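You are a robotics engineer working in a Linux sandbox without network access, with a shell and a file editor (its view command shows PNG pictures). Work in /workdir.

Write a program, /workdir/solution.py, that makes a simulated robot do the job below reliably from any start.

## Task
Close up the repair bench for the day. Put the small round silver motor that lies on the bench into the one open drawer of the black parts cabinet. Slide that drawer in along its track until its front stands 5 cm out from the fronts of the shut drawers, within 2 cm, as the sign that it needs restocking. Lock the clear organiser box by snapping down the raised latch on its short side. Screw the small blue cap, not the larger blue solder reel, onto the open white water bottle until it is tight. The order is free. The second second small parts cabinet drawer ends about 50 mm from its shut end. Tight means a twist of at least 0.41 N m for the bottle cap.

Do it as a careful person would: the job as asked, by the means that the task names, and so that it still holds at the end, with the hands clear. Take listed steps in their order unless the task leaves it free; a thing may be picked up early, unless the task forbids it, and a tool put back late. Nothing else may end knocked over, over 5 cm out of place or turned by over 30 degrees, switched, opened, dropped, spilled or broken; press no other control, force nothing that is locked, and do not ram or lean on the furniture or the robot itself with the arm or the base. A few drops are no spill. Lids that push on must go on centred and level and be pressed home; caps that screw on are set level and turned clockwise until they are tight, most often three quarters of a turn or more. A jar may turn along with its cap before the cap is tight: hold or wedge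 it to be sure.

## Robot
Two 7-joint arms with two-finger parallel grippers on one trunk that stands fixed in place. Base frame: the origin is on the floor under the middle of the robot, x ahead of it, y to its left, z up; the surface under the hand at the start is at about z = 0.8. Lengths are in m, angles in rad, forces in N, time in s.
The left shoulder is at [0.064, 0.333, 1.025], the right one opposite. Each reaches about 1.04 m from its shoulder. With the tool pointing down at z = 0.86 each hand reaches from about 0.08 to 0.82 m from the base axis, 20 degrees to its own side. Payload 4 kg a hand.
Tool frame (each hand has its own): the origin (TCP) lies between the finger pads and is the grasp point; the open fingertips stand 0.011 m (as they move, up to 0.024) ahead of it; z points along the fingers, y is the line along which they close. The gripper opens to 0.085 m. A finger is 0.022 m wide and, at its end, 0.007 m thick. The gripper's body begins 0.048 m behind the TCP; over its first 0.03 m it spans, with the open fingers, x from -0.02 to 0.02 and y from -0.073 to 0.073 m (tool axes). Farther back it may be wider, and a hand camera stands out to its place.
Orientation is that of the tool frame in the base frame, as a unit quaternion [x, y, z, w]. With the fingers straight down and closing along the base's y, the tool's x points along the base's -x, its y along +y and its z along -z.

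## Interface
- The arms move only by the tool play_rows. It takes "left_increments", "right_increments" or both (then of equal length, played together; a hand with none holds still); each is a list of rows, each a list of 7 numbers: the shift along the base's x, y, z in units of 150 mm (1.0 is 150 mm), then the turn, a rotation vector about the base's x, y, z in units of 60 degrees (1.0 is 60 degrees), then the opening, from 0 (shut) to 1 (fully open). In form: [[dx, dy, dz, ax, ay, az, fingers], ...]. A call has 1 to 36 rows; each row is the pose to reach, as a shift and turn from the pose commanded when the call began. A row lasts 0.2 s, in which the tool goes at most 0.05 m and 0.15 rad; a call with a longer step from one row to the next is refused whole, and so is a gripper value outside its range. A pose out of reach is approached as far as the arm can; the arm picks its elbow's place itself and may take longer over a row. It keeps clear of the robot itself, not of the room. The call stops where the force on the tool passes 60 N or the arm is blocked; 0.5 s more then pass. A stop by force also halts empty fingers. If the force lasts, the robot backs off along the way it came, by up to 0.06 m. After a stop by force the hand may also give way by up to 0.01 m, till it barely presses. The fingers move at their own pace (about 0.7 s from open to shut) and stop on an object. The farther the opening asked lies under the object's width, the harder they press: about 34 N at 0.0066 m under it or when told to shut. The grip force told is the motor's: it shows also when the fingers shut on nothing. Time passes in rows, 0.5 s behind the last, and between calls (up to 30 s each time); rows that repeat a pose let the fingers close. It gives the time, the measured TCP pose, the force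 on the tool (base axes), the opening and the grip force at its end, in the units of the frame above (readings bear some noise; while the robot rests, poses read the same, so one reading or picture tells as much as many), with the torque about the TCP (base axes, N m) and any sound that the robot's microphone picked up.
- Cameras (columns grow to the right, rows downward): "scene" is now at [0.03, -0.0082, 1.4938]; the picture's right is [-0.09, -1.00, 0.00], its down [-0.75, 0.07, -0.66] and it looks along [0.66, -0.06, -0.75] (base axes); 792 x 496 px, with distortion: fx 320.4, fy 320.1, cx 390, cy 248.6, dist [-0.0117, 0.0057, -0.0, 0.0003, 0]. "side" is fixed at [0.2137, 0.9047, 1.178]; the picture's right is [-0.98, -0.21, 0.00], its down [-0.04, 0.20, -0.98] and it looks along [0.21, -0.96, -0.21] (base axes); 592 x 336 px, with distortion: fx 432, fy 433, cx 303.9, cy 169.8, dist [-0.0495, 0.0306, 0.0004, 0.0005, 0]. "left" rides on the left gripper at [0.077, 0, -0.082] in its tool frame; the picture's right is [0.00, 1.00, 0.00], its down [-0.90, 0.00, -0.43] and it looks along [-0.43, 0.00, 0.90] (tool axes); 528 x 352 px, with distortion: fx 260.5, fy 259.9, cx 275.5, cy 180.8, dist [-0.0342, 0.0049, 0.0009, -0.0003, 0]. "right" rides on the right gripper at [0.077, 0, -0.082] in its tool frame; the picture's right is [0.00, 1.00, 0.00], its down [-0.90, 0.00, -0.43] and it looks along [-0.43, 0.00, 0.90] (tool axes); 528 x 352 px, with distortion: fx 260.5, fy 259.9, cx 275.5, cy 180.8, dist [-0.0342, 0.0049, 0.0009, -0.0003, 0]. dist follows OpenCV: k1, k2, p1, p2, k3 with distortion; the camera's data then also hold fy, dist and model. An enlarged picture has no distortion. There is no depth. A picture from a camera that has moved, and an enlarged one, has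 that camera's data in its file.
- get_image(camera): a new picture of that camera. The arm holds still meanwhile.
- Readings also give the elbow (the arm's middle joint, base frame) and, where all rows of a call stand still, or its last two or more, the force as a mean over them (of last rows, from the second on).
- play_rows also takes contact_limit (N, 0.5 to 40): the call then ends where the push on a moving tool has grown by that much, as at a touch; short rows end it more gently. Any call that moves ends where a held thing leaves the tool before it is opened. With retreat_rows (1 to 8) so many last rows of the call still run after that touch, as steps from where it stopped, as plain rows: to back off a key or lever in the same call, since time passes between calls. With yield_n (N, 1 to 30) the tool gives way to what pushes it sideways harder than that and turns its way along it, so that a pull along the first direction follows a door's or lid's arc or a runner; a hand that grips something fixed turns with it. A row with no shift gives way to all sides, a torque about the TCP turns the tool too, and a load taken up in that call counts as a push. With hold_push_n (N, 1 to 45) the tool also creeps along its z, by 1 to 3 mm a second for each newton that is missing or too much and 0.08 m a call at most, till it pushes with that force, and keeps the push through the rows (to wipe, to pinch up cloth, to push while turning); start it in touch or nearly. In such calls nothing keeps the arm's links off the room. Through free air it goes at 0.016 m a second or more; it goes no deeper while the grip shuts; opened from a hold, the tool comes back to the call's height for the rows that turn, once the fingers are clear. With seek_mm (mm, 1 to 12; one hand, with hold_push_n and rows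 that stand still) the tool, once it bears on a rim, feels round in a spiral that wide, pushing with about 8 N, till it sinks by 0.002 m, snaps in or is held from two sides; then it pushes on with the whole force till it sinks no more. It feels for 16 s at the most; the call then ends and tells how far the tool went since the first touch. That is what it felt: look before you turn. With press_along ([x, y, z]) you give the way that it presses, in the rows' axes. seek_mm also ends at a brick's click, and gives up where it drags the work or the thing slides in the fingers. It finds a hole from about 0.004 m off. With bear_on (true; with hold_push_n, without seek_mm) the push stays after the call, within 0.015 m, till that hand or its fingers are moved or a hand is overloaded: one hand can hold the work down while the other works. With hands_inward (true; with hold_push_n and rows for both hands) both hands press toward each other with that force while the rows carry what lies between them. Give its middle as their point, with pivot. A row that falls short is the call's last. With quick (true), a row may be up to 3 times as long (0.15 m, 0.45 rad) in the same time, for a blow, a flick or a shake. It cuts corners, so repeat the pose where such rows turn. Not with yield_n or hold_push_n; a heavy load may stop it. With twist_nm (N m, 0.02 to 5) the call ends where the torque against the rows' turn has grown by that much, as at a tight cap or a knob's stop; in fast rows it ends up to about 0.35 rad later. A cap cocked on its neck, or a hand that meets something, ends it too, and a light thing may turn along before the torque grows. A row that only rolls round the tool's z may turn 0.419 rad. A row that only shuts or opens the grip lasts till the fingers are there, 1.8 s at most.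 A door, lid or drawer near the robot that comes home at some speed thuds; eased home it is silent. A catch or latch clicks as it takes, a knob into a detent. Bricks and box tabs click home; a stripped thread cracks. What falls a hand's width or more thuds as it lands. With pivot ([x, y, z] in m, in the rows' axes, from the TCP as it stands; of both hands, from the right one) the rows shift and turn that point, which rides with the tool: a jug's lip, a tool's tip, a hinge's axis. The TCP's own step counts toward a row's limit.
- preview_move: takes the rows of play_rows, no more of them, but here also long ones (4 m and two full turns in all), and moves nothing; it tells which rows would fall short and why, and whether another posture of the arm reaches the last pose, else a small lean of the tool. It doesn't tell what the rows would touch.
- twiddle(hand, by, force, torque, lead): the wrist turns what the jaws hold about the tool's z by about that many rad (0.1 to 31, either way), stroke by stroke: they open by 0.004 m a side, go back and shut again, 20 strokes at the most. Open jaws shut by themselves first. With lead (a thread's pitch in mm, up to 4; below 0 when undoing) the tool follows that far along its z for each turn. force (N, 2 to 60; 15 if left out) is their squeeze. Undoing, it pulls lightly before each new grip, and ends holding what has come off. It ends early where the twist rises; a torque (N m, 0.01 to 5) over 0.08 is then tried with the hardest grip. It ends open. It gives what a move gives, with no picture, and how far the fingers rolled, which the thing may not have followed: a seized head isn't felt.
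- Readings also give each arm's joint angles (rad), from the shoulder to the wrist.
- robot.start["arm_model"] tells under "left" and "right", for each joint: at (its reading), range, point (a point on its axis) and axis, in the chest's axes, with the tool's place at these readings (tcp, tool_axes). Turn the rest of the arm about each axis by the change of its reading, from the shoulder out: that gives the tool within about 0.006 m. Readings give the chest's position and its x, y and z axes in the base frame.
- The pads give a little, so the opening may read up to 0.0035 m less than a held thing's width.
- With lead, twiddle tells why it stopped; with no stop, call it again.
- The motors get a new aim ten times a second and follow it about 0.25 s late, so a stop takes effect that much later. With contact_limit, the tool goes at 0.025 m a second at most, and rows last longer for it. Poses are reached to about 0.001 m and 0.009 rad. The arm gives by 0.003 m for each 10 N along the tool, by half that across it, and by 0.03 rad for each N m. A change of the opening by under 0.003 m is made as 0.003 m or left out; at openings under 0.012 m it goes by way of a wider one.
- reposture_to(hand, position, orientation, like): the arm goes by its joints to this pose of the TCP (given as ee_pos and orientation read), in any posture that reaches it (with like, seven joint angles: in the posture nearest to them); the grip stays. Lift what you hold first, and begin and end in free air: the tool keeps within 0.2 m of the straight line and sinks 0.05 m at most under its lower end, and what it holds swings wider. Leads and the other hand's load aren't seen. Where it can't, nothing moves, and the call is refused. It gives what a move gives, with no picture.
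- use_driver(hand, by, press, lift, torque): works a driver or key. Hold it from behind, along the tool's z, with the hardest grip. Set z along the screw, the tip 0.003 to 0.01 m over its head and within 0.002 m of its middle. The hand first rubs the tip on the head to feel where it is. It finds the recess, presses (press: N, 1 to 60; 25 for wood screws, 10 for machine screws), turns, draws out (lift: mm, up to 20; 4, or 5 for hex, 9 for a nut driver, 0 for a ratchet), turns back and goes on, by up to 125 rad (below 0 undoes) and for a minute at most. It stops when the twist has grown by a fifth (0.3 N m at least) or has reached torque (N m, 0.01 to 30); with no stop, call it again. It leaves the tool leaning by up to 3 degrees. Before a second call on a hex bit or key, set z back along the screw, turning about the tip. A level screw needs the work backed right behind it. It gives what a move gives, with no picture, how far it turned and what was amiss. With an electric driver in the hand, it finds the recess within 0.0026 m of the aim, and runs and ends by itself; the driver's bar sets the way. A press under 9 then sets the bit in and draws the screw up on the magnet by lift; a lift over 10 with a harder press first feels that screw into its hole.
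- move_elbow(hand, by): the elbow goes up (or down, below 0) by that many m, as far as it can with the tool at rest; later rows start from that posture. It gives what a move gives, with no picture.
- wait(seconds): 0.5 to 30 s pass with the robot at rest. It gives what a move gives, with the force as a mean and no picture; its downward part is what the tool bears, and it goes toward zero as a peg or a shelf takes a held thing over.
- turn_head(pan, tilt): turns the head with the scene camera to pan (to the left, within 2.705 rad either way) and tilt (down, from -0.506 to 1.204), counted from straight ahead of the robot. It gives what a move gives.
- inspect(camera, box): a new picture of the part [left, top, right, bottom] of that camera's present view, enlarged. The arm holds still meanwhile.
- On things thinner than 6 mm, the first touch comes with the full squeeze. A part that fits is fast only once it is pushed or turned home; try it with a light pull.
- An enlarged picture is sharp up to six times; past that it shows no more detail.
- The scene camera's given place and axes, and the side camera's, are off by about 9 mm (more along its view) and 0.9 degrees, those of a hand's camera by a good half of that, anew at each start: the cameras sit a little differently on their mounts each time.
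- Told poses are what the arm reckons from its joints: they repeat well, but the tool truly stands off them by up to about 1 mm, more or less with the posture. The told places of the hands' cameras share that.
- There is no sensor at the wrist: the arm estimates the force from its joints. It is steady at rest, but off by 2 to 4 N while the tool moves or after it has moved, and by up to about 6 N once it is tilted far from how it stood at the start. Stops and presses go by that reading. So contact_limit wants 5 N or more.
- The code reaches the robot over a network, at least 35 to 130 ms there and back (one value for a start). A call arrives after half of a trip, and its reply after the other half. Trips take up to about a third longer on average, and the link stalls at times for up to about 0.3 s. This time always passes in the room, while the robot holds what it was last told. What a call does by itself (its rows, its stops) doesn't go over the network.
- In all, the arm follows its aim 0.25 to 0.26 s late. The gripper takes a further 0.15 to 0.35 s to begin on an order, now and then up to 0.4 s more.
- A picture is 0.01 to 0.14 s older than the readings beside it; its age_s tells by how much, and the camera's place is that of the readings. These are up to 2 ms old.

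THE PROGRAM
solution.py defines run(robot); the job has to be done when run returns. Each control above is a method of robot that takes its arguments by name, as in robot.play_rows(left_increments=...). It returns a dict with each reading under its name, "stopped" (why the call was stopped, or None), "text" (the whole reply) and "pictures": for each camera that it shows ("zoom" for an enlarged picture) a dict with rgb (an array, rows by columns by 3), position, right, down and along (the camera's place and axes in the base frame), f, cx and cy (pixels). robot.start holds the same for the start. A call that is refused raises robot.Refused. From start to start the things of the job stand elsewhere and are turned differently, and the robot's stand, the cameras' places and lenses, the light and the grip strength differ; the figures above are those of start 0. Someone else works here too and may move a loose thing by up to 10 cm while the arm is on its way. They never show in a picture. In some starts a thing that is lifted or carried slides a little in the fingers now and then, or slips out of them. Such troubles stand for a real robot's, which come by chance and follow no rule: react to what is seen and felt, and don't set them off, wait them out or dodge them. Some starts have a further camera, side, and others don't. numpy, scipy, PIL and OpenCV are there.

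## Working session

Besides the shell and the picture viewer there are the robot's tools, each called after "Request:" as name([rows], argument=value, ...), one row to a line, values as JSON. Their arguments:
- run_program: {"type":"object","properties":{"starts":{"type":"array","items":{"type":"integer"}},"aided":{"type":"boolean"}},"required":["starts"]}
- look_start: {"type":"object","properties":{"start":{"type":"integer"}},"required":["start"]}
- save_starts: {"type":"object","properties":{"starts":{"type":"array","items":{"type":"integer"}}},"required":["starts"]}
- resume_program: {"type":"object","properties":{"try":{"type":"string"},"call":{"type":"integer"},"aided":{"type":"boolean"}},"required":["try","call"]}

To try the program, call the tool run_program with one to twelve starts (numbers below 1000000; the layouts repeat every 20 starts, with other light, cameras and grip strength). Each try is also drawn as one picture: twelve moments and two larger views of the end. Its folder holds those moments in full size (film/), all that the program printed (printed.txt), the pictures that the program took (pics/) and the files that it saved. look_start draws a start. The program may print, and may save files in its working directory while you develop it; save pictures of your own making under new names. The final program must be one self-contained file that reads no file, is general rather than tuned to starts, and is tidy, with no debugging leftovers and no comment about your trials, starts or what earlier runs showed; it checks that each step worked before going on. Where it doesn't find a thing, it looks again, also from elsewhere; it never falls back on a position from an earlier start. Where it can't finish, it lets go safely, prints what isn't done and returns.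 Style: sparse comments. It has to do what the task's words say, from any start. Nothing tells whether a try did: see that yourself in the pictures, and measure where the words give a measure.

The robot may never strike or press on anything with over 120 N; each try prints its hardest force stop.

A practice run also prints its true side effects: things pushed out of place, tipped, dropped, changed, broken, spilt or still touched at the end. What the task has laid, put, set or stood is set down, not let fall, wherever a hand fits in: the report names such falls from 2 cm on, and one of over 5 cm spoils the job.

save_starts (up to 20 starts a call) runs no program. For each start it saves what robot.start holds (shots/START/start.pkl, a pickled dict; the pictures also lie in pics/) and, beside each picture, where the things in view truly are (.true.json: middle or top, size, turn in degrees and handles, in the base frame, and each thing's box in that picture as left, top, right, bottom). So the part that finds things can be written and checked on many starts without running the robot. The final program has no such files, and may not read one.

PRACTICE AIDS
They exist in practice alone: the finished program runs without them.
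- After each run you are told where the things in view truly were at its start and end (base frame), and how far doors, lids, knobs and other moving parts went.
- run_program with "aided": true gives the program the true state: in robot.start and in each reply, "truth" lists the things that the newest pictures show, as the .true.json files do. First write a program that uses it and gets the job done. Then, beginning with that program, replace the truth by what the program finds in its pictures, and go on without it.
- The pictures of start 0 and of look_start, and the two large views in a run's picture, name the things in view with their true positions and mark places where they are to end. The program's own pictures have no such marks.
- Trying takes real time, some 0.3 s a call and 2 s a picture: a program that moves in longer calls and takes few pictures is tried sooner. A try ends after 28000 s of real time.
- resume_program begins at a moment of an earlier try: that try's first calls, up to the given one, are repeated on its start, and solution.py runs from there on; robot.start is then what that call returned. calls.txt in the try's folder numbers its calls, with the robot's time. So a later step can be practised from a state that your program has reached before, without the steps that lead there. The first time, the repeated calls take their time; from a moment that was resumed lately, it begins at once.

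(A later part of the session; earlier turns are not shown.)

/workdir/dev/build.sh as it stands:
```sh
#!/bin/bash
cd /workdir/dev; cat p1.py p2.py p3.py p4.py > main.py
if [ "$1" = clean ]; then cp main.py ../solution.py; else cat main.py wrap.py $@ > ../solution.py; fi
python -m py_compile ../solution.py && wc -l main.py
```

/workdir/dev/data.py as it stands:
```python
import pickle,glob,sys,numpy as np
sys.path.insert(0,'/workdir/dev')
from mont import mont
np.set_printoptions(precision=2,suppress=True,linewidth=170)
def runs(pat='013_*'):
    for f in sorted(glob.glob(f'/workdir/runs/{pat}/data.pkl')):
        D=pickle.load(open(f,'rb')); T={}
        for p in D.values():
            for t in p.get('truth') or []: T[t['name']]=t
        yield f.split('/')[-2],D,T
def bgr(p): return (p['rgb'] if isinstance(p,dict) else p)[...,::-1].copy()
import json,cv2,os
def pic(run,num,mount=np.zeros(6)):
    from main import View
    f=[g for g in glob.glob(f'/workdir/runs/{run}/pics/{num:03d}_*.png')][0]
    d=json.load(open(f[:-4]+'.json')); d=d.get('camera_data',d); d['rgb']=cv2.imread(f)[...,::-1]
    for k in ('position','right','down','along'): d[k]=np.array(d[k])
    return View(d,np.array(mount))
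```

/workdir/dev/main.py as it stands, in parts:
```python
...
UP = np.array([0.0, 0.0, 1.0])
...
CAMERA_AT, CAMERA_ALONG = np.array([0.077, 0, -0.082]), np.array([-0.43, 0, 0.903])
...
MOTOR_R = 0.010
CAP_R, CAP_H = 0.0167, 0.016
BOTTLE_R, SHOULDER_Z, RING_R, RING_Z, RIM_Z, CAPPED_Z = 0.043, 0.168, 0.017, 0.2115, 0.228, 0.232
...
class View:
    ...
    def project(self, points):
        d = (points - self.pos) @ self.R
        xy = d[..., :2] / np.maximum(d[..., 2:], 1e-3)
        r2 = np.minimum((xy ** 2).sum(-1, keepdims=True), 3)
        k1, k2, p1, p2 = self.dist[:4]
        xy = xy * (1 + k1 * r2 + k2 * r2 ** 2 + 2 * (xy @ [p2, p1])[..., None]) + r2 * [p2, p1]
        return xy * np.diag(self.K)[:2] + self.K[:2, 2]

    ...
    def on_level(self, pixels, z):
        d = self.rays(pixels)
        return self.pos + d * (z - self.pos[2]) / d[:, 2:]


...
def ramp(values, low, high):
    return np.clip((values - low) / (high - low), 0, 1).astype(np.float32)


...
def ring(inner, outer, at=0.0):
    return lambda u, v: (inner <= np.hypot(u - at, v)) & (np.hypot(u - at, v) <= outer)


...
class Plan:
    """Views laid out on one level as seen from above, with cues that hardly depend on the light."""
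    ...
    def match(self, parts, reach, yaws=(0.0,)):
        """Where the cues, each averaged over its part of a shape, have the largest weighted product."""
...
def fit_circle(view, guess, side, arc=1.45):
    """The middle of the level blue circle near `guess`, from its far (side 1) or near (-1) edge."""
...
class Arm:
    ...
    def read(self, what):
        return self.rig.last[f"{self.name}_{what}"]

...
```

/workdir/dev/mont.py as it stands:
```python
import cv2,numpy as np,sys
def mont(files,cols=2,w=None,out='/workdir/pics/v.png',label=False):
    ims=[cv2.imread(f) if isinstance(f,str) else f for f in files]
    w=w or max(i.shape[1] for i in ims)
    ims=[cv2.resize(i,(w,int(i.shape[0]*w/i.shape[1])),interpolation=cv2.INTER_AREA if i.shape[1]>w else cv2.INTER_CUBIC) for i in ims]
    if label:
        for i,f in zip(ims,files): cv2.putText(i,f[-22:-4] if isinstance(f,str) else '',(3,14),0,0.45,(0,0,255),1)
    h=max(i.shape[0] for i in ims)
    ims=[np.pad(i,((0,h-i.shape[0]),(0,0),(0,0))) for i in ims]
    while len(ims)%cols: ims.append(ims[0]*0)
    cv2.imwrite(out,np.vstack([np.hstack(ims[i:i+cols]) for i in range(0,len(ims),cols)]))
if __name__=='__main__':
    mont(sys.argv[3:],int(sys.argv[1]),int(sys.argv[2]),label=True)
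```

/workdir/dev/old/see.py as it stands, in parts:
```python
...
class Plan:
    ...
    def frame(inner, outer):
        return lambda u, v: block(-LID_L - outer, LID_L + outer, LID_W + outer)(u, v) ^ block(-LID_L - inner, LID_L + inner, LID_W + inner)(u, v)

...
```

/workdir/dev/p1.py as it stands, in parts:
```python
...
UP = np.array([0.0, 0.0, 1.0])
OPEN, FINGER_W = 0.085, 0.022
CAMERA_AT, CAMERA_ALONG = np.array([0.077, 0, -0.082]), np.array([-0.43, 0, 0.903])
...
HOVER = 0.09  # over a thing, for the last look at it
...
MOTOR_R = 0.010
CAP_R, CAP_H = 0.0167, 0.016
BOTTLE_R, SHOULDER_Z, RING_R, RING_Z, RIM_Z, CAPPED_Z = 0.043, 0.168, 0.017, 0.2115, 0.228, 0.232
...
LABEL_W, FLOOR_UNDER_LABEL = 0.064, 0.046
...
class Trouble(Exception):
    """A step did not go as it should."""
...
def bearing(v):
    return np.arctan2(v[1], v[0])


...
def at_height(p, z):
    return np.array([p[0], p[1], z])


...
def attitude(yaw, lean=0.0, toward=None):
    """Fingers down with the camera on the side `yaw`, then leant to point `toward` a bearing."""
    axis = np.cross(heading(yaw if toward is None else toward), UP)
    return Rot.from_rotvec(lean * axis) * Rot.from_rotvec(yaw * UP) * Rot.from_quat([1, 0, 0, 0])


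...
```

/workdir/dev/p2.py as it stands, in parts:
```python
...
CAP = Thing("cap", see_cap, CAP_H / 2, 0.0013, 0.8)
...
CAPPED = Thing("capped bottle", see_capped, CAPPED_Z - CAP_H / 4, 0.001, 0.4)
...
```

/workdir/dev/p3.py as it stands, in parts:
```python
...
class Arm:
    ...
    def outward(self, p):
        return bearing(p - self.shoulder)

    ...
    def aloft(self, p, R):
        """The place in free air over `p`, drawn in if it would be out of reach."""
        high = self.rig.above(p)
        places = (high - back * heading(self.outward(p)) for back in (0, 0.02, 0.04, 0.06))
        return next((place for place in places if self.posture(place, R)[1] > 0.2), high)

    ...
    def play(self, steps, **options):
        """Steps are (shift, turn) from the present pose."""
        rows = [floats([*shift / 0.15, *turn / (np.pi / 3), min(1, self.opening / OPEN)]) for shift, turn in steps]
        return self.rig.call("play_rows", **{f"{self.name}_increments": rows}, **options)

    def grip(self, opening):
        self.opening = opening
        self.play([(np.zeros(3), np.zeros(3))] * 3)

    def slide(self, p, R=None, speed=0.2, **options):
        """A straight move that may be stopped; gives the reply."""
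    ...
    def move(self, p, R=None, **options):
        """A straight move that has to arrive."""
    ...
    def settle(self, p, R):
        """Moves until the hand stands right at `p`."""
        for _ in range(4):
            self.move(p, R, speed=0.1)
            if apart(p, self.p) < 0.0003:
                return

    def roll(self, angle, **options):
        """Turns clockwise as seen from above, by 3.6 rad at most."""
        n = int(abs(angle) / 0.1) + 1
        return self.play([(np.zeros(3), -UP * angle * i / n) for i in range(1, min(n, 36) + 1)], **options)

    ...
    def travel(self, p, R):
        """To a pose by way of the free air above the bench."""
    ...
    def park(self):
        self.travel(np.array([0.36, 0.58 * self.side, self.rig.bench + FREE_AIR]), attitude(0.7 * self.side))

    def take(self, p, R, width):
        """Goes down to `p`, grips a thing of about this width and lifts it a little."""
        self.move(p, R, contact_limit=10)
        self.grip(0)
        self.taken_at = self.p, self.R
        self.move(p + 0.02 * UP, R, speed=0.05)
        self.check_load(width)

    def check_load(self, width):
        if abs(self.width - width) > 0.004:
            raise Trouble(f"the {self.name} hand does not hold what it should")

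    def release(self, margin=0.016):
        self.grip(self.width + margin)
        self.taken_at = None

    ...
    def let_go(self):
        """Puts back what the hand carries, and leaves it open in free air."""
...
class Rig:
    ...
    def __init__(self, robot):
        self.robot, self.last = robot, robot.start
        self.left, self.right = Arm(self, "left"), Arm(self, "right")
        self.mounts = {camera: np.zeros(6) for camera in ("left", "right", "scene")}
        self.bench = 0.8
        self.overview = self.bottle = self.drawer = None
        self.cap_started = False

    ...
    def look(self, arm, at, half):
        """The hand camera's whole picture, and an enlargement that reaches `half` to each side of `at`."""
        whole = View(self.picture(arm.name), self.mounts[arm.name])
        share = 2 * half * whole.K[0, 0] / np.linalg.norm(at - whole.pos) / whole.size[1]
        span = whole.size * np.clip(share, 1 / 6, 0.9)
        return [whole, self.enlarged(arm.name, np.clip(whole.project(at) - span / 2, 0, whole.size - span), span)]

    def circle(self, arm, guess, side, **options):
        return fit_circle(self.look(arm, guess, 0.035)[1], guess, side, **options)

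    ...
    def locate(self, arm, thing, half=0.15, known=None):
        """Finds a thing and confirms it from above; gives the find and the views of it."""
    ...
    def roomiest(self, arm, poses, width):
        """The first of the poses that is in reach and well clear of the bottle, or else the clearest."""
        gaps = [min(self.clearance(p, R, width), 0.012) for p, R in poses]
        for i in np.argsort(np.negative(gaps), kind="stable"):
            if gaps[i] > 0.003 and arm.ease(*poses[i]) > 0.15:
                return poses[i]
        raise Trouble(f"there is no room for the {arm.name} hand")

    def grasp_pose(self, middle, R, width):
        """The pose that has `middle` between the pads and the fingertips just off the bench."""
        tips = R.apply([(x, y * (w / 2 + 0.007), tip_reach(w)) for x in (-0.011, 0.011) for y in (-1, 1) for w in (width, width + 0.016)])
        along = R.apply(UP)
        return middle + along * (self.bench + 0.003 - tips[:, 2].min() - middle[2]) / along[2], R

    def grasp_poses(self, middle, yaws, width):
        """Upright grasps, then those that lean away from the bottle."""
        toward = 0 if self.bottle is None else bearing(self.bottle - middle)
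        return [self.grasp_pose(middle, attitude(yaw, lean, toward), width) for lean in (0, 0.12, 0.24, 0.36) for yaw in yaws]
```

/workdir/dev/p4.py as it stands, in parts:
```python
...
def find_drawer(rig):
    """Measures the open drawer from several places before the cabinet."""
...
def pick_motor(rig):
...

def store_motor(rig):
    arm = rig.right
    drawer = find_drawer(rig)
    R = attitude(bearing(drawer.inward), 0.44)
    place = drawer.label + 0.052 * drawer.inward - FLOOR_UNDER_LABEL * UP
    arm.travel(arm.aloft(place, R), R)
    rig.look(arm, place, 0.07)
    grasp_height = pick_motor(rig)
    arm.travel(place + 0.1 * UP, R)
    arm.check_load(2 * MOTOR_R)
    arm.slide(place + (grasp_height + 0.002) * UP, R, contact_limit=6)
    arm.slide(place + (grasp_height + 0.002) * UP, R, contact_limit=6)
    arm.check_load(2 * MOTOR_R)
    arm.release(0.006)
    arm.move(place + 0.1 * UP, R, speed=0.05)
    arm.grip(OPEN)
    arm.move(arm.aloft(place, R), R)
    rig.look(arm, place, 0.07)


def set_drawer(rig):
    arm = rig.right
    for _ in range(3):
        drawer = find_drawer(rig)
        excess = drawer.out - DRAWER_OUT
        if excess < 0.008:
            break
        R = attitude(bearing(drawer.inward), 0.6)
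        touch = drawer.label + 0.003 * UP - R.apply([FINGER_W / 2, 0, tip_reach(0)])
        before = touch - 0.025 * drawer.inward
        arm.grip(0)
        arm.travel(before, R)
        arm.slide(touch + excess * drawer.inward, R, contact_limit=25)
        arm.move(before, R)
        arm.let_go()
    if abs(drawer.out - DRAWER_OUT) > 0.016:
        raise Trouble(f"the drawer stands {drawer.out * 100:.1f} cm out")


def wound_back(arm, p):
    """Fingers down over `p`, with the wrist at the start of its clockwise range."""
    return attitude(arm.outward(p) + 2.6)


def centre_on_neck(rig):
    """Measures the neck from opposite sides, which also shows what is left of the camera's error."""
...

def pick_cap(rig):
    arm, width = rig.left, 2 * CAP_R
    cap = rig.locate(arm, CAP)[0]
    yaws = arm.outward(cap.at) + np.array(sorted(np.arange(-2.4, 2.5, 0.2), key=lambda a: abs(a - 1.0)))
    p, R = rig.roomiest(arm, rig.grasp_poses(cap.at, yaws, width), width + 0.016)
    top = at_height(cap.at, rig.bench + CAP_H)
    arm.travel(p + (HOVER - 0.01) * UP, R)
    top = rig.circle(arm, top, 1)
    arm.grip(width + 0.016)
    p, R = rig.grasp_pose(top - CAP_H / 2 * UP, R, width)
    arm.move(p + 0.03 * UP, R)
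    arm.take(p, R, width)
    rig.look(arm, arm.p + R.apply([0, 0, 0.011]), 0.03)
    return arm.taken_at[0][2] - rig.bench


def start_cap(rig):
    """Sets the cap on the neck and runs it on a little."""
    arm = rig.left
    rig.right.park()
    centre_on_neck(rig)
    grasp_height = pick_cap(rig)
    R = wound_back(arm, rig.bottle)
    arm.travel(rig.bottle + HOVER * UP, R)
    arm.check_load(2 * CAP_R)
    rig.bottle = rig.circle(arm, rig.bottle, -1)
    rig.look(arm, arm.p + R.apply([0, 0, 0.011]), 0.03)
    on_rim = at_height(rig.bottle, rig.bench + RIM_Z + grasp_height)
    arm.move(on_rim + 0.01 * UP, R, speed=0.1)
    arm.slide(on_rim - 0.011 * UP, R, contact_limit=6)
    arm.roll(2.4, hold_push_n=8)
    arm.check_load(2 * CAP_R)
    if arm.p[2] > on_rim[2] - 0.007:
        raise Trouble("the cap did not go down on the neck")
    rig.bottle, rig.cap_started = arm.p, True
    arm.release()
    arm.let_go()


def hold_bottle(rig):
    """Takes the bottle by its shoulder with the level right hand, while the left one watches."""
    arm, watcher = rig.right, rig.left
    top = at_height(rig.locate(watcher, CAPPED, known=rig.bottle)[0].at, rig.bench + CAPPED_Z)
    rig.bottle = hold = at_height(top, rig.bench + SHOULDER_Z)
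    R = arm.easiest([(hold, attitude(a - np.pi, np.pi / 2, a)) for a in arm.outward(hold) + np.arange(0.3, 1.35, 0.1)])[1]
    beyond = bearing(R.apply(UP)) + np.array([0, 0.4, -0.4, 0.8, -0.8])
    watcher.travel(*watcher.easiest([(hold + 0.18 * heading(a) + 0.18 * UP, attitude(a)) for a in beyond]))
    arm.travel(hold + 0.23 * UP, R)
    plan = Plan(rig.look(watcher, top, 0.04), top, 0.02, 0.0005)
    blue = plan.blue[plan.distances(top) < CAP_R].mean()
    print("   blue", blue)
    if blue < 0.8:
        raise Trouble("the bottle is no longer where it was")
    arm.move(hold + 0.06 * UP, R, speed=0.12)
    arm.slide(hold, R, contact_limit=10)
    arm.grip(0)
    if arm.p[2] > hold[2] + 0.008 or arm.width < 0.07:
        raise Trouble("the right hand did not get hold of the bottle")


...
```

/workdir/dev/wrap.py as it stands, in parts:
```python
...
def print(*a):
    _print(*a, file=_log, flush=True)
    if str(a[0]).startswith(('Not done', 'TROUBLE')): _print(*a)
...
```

```bash
cd /workdir/dev; ./build.sh; cat > t_fit2.py <<'E'
import re,glob,sys
from data import *
from main import *
np.set_printoptions(precision=2,suppress=True,linewidth=170)
CAM=Rot.from_matrix(np.array([[0,1,0],[-0.903,0,-0.43],[-0.43,0,0.903]]).T)
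def tool(v0):
    R=Rot.from_matrix(v0.R)*CAM.inv(); return v0.pos-R.apply(CAMERA_AT),R
for run in sorted(glob.glob('/workdir/runs/01[678]_*')):
    run=run.split('/')[-1]; log=open(f'/workdir/runs/{run}/log.txt').read()
    mount=np.array(re.search(r'calibrate \[(.*?)\]',log).group(1).split(),float)
    bench=np.mean([float(x) for x in re.findall(r'calibrate \[.*?\] ([\d.]+)',log)])
    looks=re.findall(r'look (\w+) (\w+) t=',log)
    pics=sorted(glob.glob(f'/workdir/runs/{run}/pics/*.png')); names=[p.split('/')[-1][:-4] for p in pics]
    pairs=[int(b[:3]) for a,b,c in zip(names,names[1:],names[2:]+['']) if a[4:] in('left','right') and b[4:]=='zoom' and c[4:]!='zoom']
    L=[n for (arm,who),n in zip(looks,pairs) if who in('centre_on_neck','pick_cap','start_cap','circle')]
    if run.startswith('018'): L=L[:2]+L[4:]
    def fit(n,z,side,arc=1.45):
        v=pic(run,n,mount); return fit_circle(v,v.on_level(v.size/2,z)[0],side,arc),v
    a,_=fit(L[0],bench+RING_Z,-1); b,v=fit(L[1],bench+RING_Z,-1); mount[:3]+=v.R.T@((a-b)/2)
    cap,_=fit(L[2],bench+CAP_H-0.0007,1)
    P=[np.array(x.split(),float) for x in re.findall(r"play_ l \{'contact_limit': (?:10|6)\} p=\[(.*?)\]",log)]
    p,R=tool(pic(run,L[3])); 
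    held,_=fit(L[3],p[2]-(P[0][2]-bench-CAP_H+0.0007),1,1.1)
    off1=R.inv().apply(cap-P[0]); off2=R.inv().apply(held-p)
    neck,_=fit(L[4],bench+RING_Z,-1); p2,R2=tool(pic(run,L[4]))
    e=R2.inv().apply(P[1]-neck)
    print(run,'rim' if P[1][2]-P[0][2]>0.224 else 'IN ','pick off',off1[:2]*1000,'held off',off2[:2]*1000,'tcp-neck',e[:2]*1000,'err1',(e[:2]+[off1[0],0])*1000,'err2',(e[:2]+off2[:2])*1000,'neck drift',(neck-(a+b)/2)[:2]*1000, 'tilt',R2.apply(UP)[:2]*1000)
E
timeout 300 python t_fit2.py
```

```text
944 main.py
016_start20 rim pick off [-1.32 -0.09] held off [-2.02 -0.01] tcp-neck [-0.34  0.15] err1 [-1.66  0.15] err2 [-2.36  0.14] neck drift [ 0.16 -0.01] tilt [ 1.1  -2.01]
016_start41 rim pick off [-0.66  0.96] held off [-1.79  0.  ] tcp-neck [-0.73 -0.36] err1 [-1.39 -0.36] err2 [-2.52 -0.36] neck drift [-0.01 -0.1 ] tilt [6.61 0.73]
016_start42 IN  pick off [ 0.71 -0.07] held off [-1.74 -0.01] tcp-neck [-0.12  0.34] err1 [0.58 0.34] err2 [-1.86  0.33] neck drift [ 0.28 -0.17] tilt [1.6 2.1]
017_start41 rim pick off [-0.23  0.95] held off [-2.15  0.16] tcp-neck [-0.71 -0.19] err1 [-0.94 -0.19] err2 [-2.86 -0.03] neck drift [0.23 0.  ] tilt [ 5.45 -0.87]
017_start42 rim pick off [-0.49  0.77] held off [-2.56  0.2 ] tcp-neck [0.02 0.72] err1 [-0.48  0.72] err2 [-2.55  0.93] neck drift [0.09 0.1 ] tilt [2.09 1.08]
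017_start43 IN  pick off [0.24 0.  ] held off [-1.5  -0.03] tcp-neck [-0.28 -0.7 ] err1 [-0.04 -0.7 ] err2 [-1.78 -0.73] neck drift [ 0.04 -0.27] tilt [-1.04  3.29]
017_start44 IN  pick off [ 0.15 -0.01] held off [-1.28  0.16] tcp-neck [-1.14 -0.44] err1 [-0.99 -0.44] err2 [-2.42 -0.28] neck drift [0.05 0.  ] tilt [-3.93  1.68]
017_start45 IN  pick off [0.98 0.49] held off [ 0.25 -0.12] tcp-neck [-1.37 -0.16] err1 [-0.39 -0.16] err2 [-1.11 -0.28] neck drift [ 0.08 -0.15] tilt [-1.96 -1.46]
017_start46 rim pick off [ 0.64 -0.04] held off [ 1.47 -0.17] tcp-neck [-0.78  0.21] err1 [-0.14  0.21] err2 [0.69 0.04] neck drift [-0.03 -0.08] tilt [-0.96  3.01]
018_start41 rim pick off [-1.04  0.27] held off [-1.96  0.26] tcp-neck [-0.05 -0.14] err1 [-1.1  -0.14] err2 [-2.01  0.11] neck drift [0.03 0.27] tilt [-0.6 -0.4]
018_start45 IN  pick off [ 0.25 -0.02] held off [0.41 0.02] tcp-neck [0.39 0.45] err1 [0.64 0.45] err2 [0.8  0.47] neck drift [-0.14  0.16] tilt [-2.69  4.93]
018_start46 rim pick off [-0.35 -0.29] held off [ 1.22 -0.08] tcp-neck [-0.02 -0.28] err1 [-0.37 -0.28] err2 [ 1.21 -0.37] neck drift [-0.01 -0.08] tilt [-1.51  1.21]
```

```bash
cd /workdir/dev; cat >> data.py <<'E'
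import re
def looks(run):
    """[(arm, who, zoom number)], mounts, bench, log"""
    log=open(f'/workdir/runs/{run}/log.txt').read()
    m=[np.array(x.split(),float) for x in re.findall(r'calibrate \[(.*?)\]',log)]
    bench=np.mean([float(x) for x in re.findall(r'calibrate \[.*?\] ([\d.]+)',log)])
    L=re.findall(r'look (\w+) (\w+) t=',log)
    names=[p.split('/')[-1][:-4] for p in sorted(glob.glob(f'/workdir/runs/{run}/pics/*.png'))]
    pairs=[int(b.split('_')[0]) for a,b,c in zip(names,names[1:],names[2:]+['x_x']) if a.split('_')[1] in('left','right') and b.endswith('zoom') and not c.endswith('zoom')]
    return [(a,w,n) for (a,w),n in zip(L,pairs)],dict(left=m[0],right=m[1]),bench,log
E
cat > t_dr.py <<'E'
from data import *
from main import *
ims=[]
for run in sorted(glob.glob('/workdir/runs/017_*')):
    run=run.split('/')[-1]; L,M,bench,log=looks(run)
    lab=np.array(re.search(r'label=array\(\[(.*?)\]',log).group(1).split(','),float)
    ns=[n for a,w,n in L if w=='store_motor']; mid=lab+[0.06,0,-0.036]
    P=[Plan([pic(run,n,M['right'])],mid,0.06,0.0005) for n in ns]
    for n in ns:
        v=pic(run,n,M['right']); ims.append(cv2.remap(bgr(v.rgb),v.project(P[0].grid).astype(np.float32),None,cv2.INTER_LINEAR))
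    d=np.abs(P[0].light-P[1].light); ims.append(cv2.cvtColor(np.uint8(np.clip(d*255,0,255)),cv2.COLOR_GRAY2BGR))
    f=P[0].match([(ramp(d,0.1,0.3),ring(0,MOTOR_R),1)],0.011); print(run,f)
mont(ims,6,240)
E
python t_dr.py
```

```text
017_start41 Found(score=np.float32(0.4284085), at=array([ 0.77, -0.22,  0.97]), yaw=0.0)
017_start42 Found(score=np.float32(0.4849934), at=array([ 0.84, -0.23,  0.97]), yaw=0.0)
017_start43 Found(score=np.float32(0.57787144), at=array([ 0.82, -0.28,  0.97]), yaw=0.0)
017_start44 Found(score=np.float32(0.52788836), at=array([ 0.78, -0.31,  0.97]), yaw=0.0)
017_start45 Found(score=np.float32(0.56536114), at=array([ 0.78, -0.28,  0.97]), yaw=0.0)
017_start46 Found(score=np.float32(0.7153917), at=array([ 0.8 , -0.31,  0.97]), yaw=0.0)
```

View /workdir/pics/v.png

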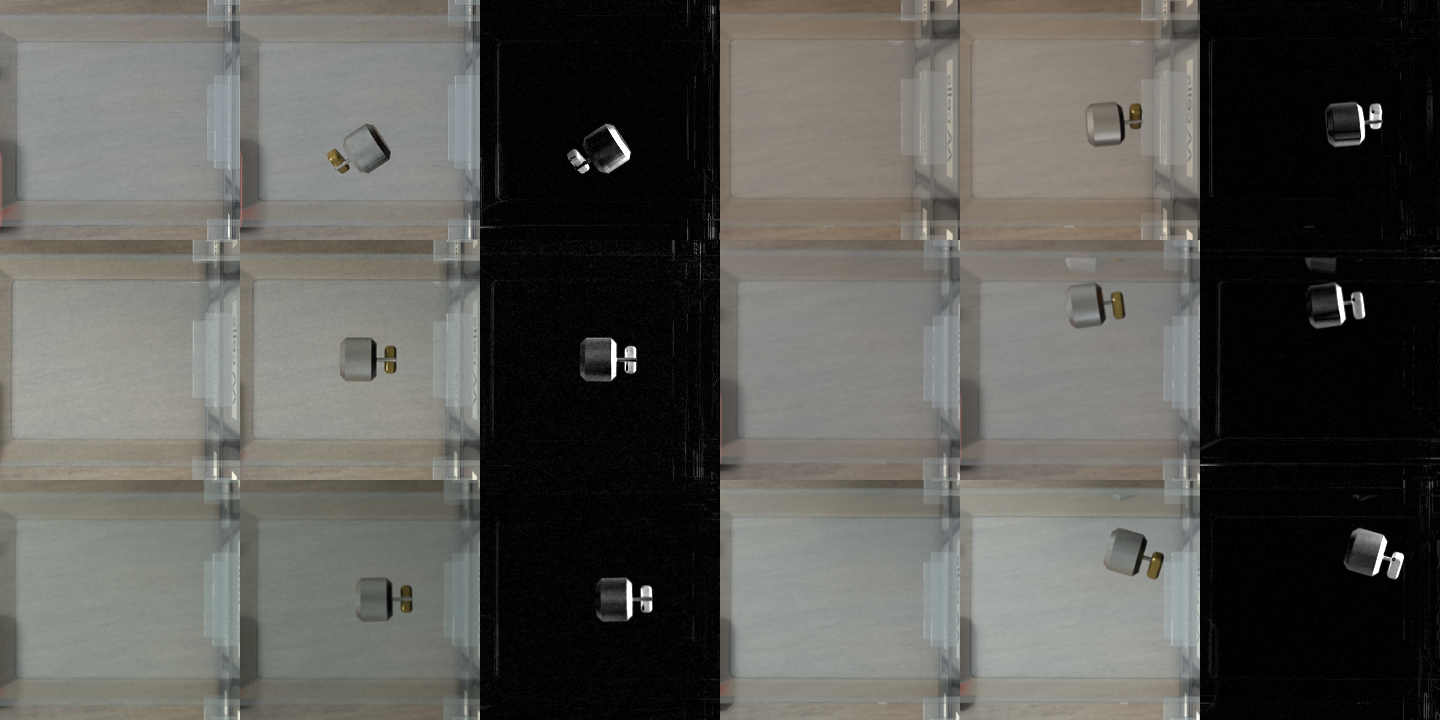

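```bash
cd /workdir/dev; python - <<'E'
p=open('p4.py').read()
a=p.index("def store_motor"); b=p.index("def set_drawer")
p=p[:a]+'''def motor_in_drawer(rig, place, R):
    """Whether something has appeared in the drawer since the first look into it."""
    arm = rig.right
    rig.first_look = rig.first_look or (place, R, None)
    place, R, empty = rig.first_look
    arm.travel(arm.aloft(place, R), R)
    plan = Plan(rig.look(arm, place, 0.07), place + MOTOR_R * UP, 0.065, 0.0005)
    if empty is None:
        rig.first_look = place, R, plan.light
        return False
    return plan.match([(ramp(np.abs(plan.light - empty), 0.1, 0.3), ring(0, MOTOR_R), 1)], 0.011).score > 0.25


def store_motor(rig):
    arm = rig.right
    drawer = rig.drawer or find_drawer(rig)
    R = attitude(bearing(drawer.inward), 0.44)
    place = drawer.label + 0.052 * drawer.inward - FLOOR_UNDER_LABEL * UP
    if motor_in_drawer(rig, place, R):
        return
    grasp_height = pick_motor(rig)
    arm.travel(place + 0.1 * UP, R)
    arm.check_load(2 * MOTOR_R)
    arm.slide(place + (grasp_height + 0.002) * UP, R, contact_limit=6)
    if arm.p[2] > place[2] + grasp_height + 0.02:
        raise Trouble("the hand was stopped above the drawer")
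    arm.check_load(2 * MOTOR_R)
    arm.release(0.006)
    arm.move(place + 0.1 * UP, R, speed=0.05)
    arm.let_go()
    if not motor_in_drawer(rig, place, R):
        raise Trouble("the motor is not seen in the drawer")


'''+p[b:]
a=p.index("def pick_cap"); b=p.index("def hold_bottle")
p=p[:a]+'''def pick_cap(rig):
    """Gives the middle of the cap's underside in the tool's frame."""
    arm, width = rig.left, 2 * CAP_R
    cap = rig.locate(arm, CAP)[0]
    yaws = arm.outward(cap.at) + np.array(sorted(np.arange(-2.4, 2.5, 0.2), key=lambda a: abs(a - 1.0)))
    p, R = rig.roomiest(arm, rig.grasp_poses(cap.at, yaws, width), width + 0.016)
    arm.travel(p + (HOVER - 0.01) * UP, R)
    top = rig.circle(arm, at_height(cap.at, rig.bench + CAP_EDGE_Z), 1)
    arm.grip(width + 0.016)
    p, R = rig.grasp_pose(at_height(top, rig.bench + CAP_H / 2), R, width)
    arm.move(p + 0.03 * UP, R)
    arm.take(p, R, width)
    rig.look(arm, arm.p + R.apply([0, 0, 0.011]), 0.03)
    p, R = arm.taken_at
    return R.inv().apply(at_height(top, rig.bench) - p) * [1, 0, 1]


def start_cap(rig):
    """Sets the cap on the neck and runs it on a little."""
    arm = rig.left
    rig.right.park()
    centre_on_neck(rig)
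    held = pick_cap(rig)
    R = wound_back(arm, rig.bottle)
    arm.travel(rig.bottle + HOVER * UP, R)
    arm.check_load(2 * CAP_R)
    rig.bottle = rig.circle(arm, rig.bottle, -1)
    rig.look(arm, arm.p + R.apply([0, 0, 0.011]), 0.03)
    on_rim = at_height(rig.bottle, rig.bench + RIM_Z) - R.apply(held)
    seated = on_rim[2] - 0.006
    arm.settle(on_rim + 0.005 * UP, R)
    arm.slide(on_rim - 0.011 * UP, R, contact_limit=6)
    for reach in (3, 5):
        arm.check_load(2 * CAP_R)
        if arm.p[2] > seated:
            arm.play(STILL, hold_push_n=8, seek_mm=reach)
        arm.roll(1.2, hold_push_n=8)
    if arm.p[2] > seated:
        raise Trouble("the cap did not go down on the neck")
    rig.bottle, rig.cap_started = arm.p, True
    arm.release()


'''+p[b:]
p=p.replace('''    top = at_height(rig.locate(watcher, CAPPED, known=rig.bottle)[0].at, rig.bench + CAPPED_Z)
''','''    top = rig.circle(watcher, at_height(rig.locate(watcher, CAPPED, known=rig.bottle)[0].at, rig.bench + CAPPED_Z), 1)
''')
open('p4.py','w').write(p)
p=open('p3.py').read()
p=p.replace("self.play([(np.zeros(3), np.zeros(3))] * 3)","self.play(STILL)")
p=p.replace("self.overview = self.bottle = self.drawer = None","self.overview = self.bottle = self.drawer = self.first_look = None")
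open('p3.py','w').write(p)
p=open('p1.py').read()
p=p.replace("CAP_R, CAP_H = 0.0167, 0.016","CAP_R, CAP_H, CAP_EDGE_Z = 0.0167, 0.016, 0.0153")
p=p.replace("OPEN, FINGER_W","STILL = [(np.zeros(3), np.zeros(3))] * 3\nOPEN, FINGER_W")
open('p1.py','w').write(p)
E
./build.sh; grep -il "left the\|slip\|leaves" /workdir/runs/0*/printed.txt | head; grep -ih "left the\|slip\|leaves" /workdir/runs/0*/printed.txt | cut -c1-250 | head -5
```

```text
963 main.py
```

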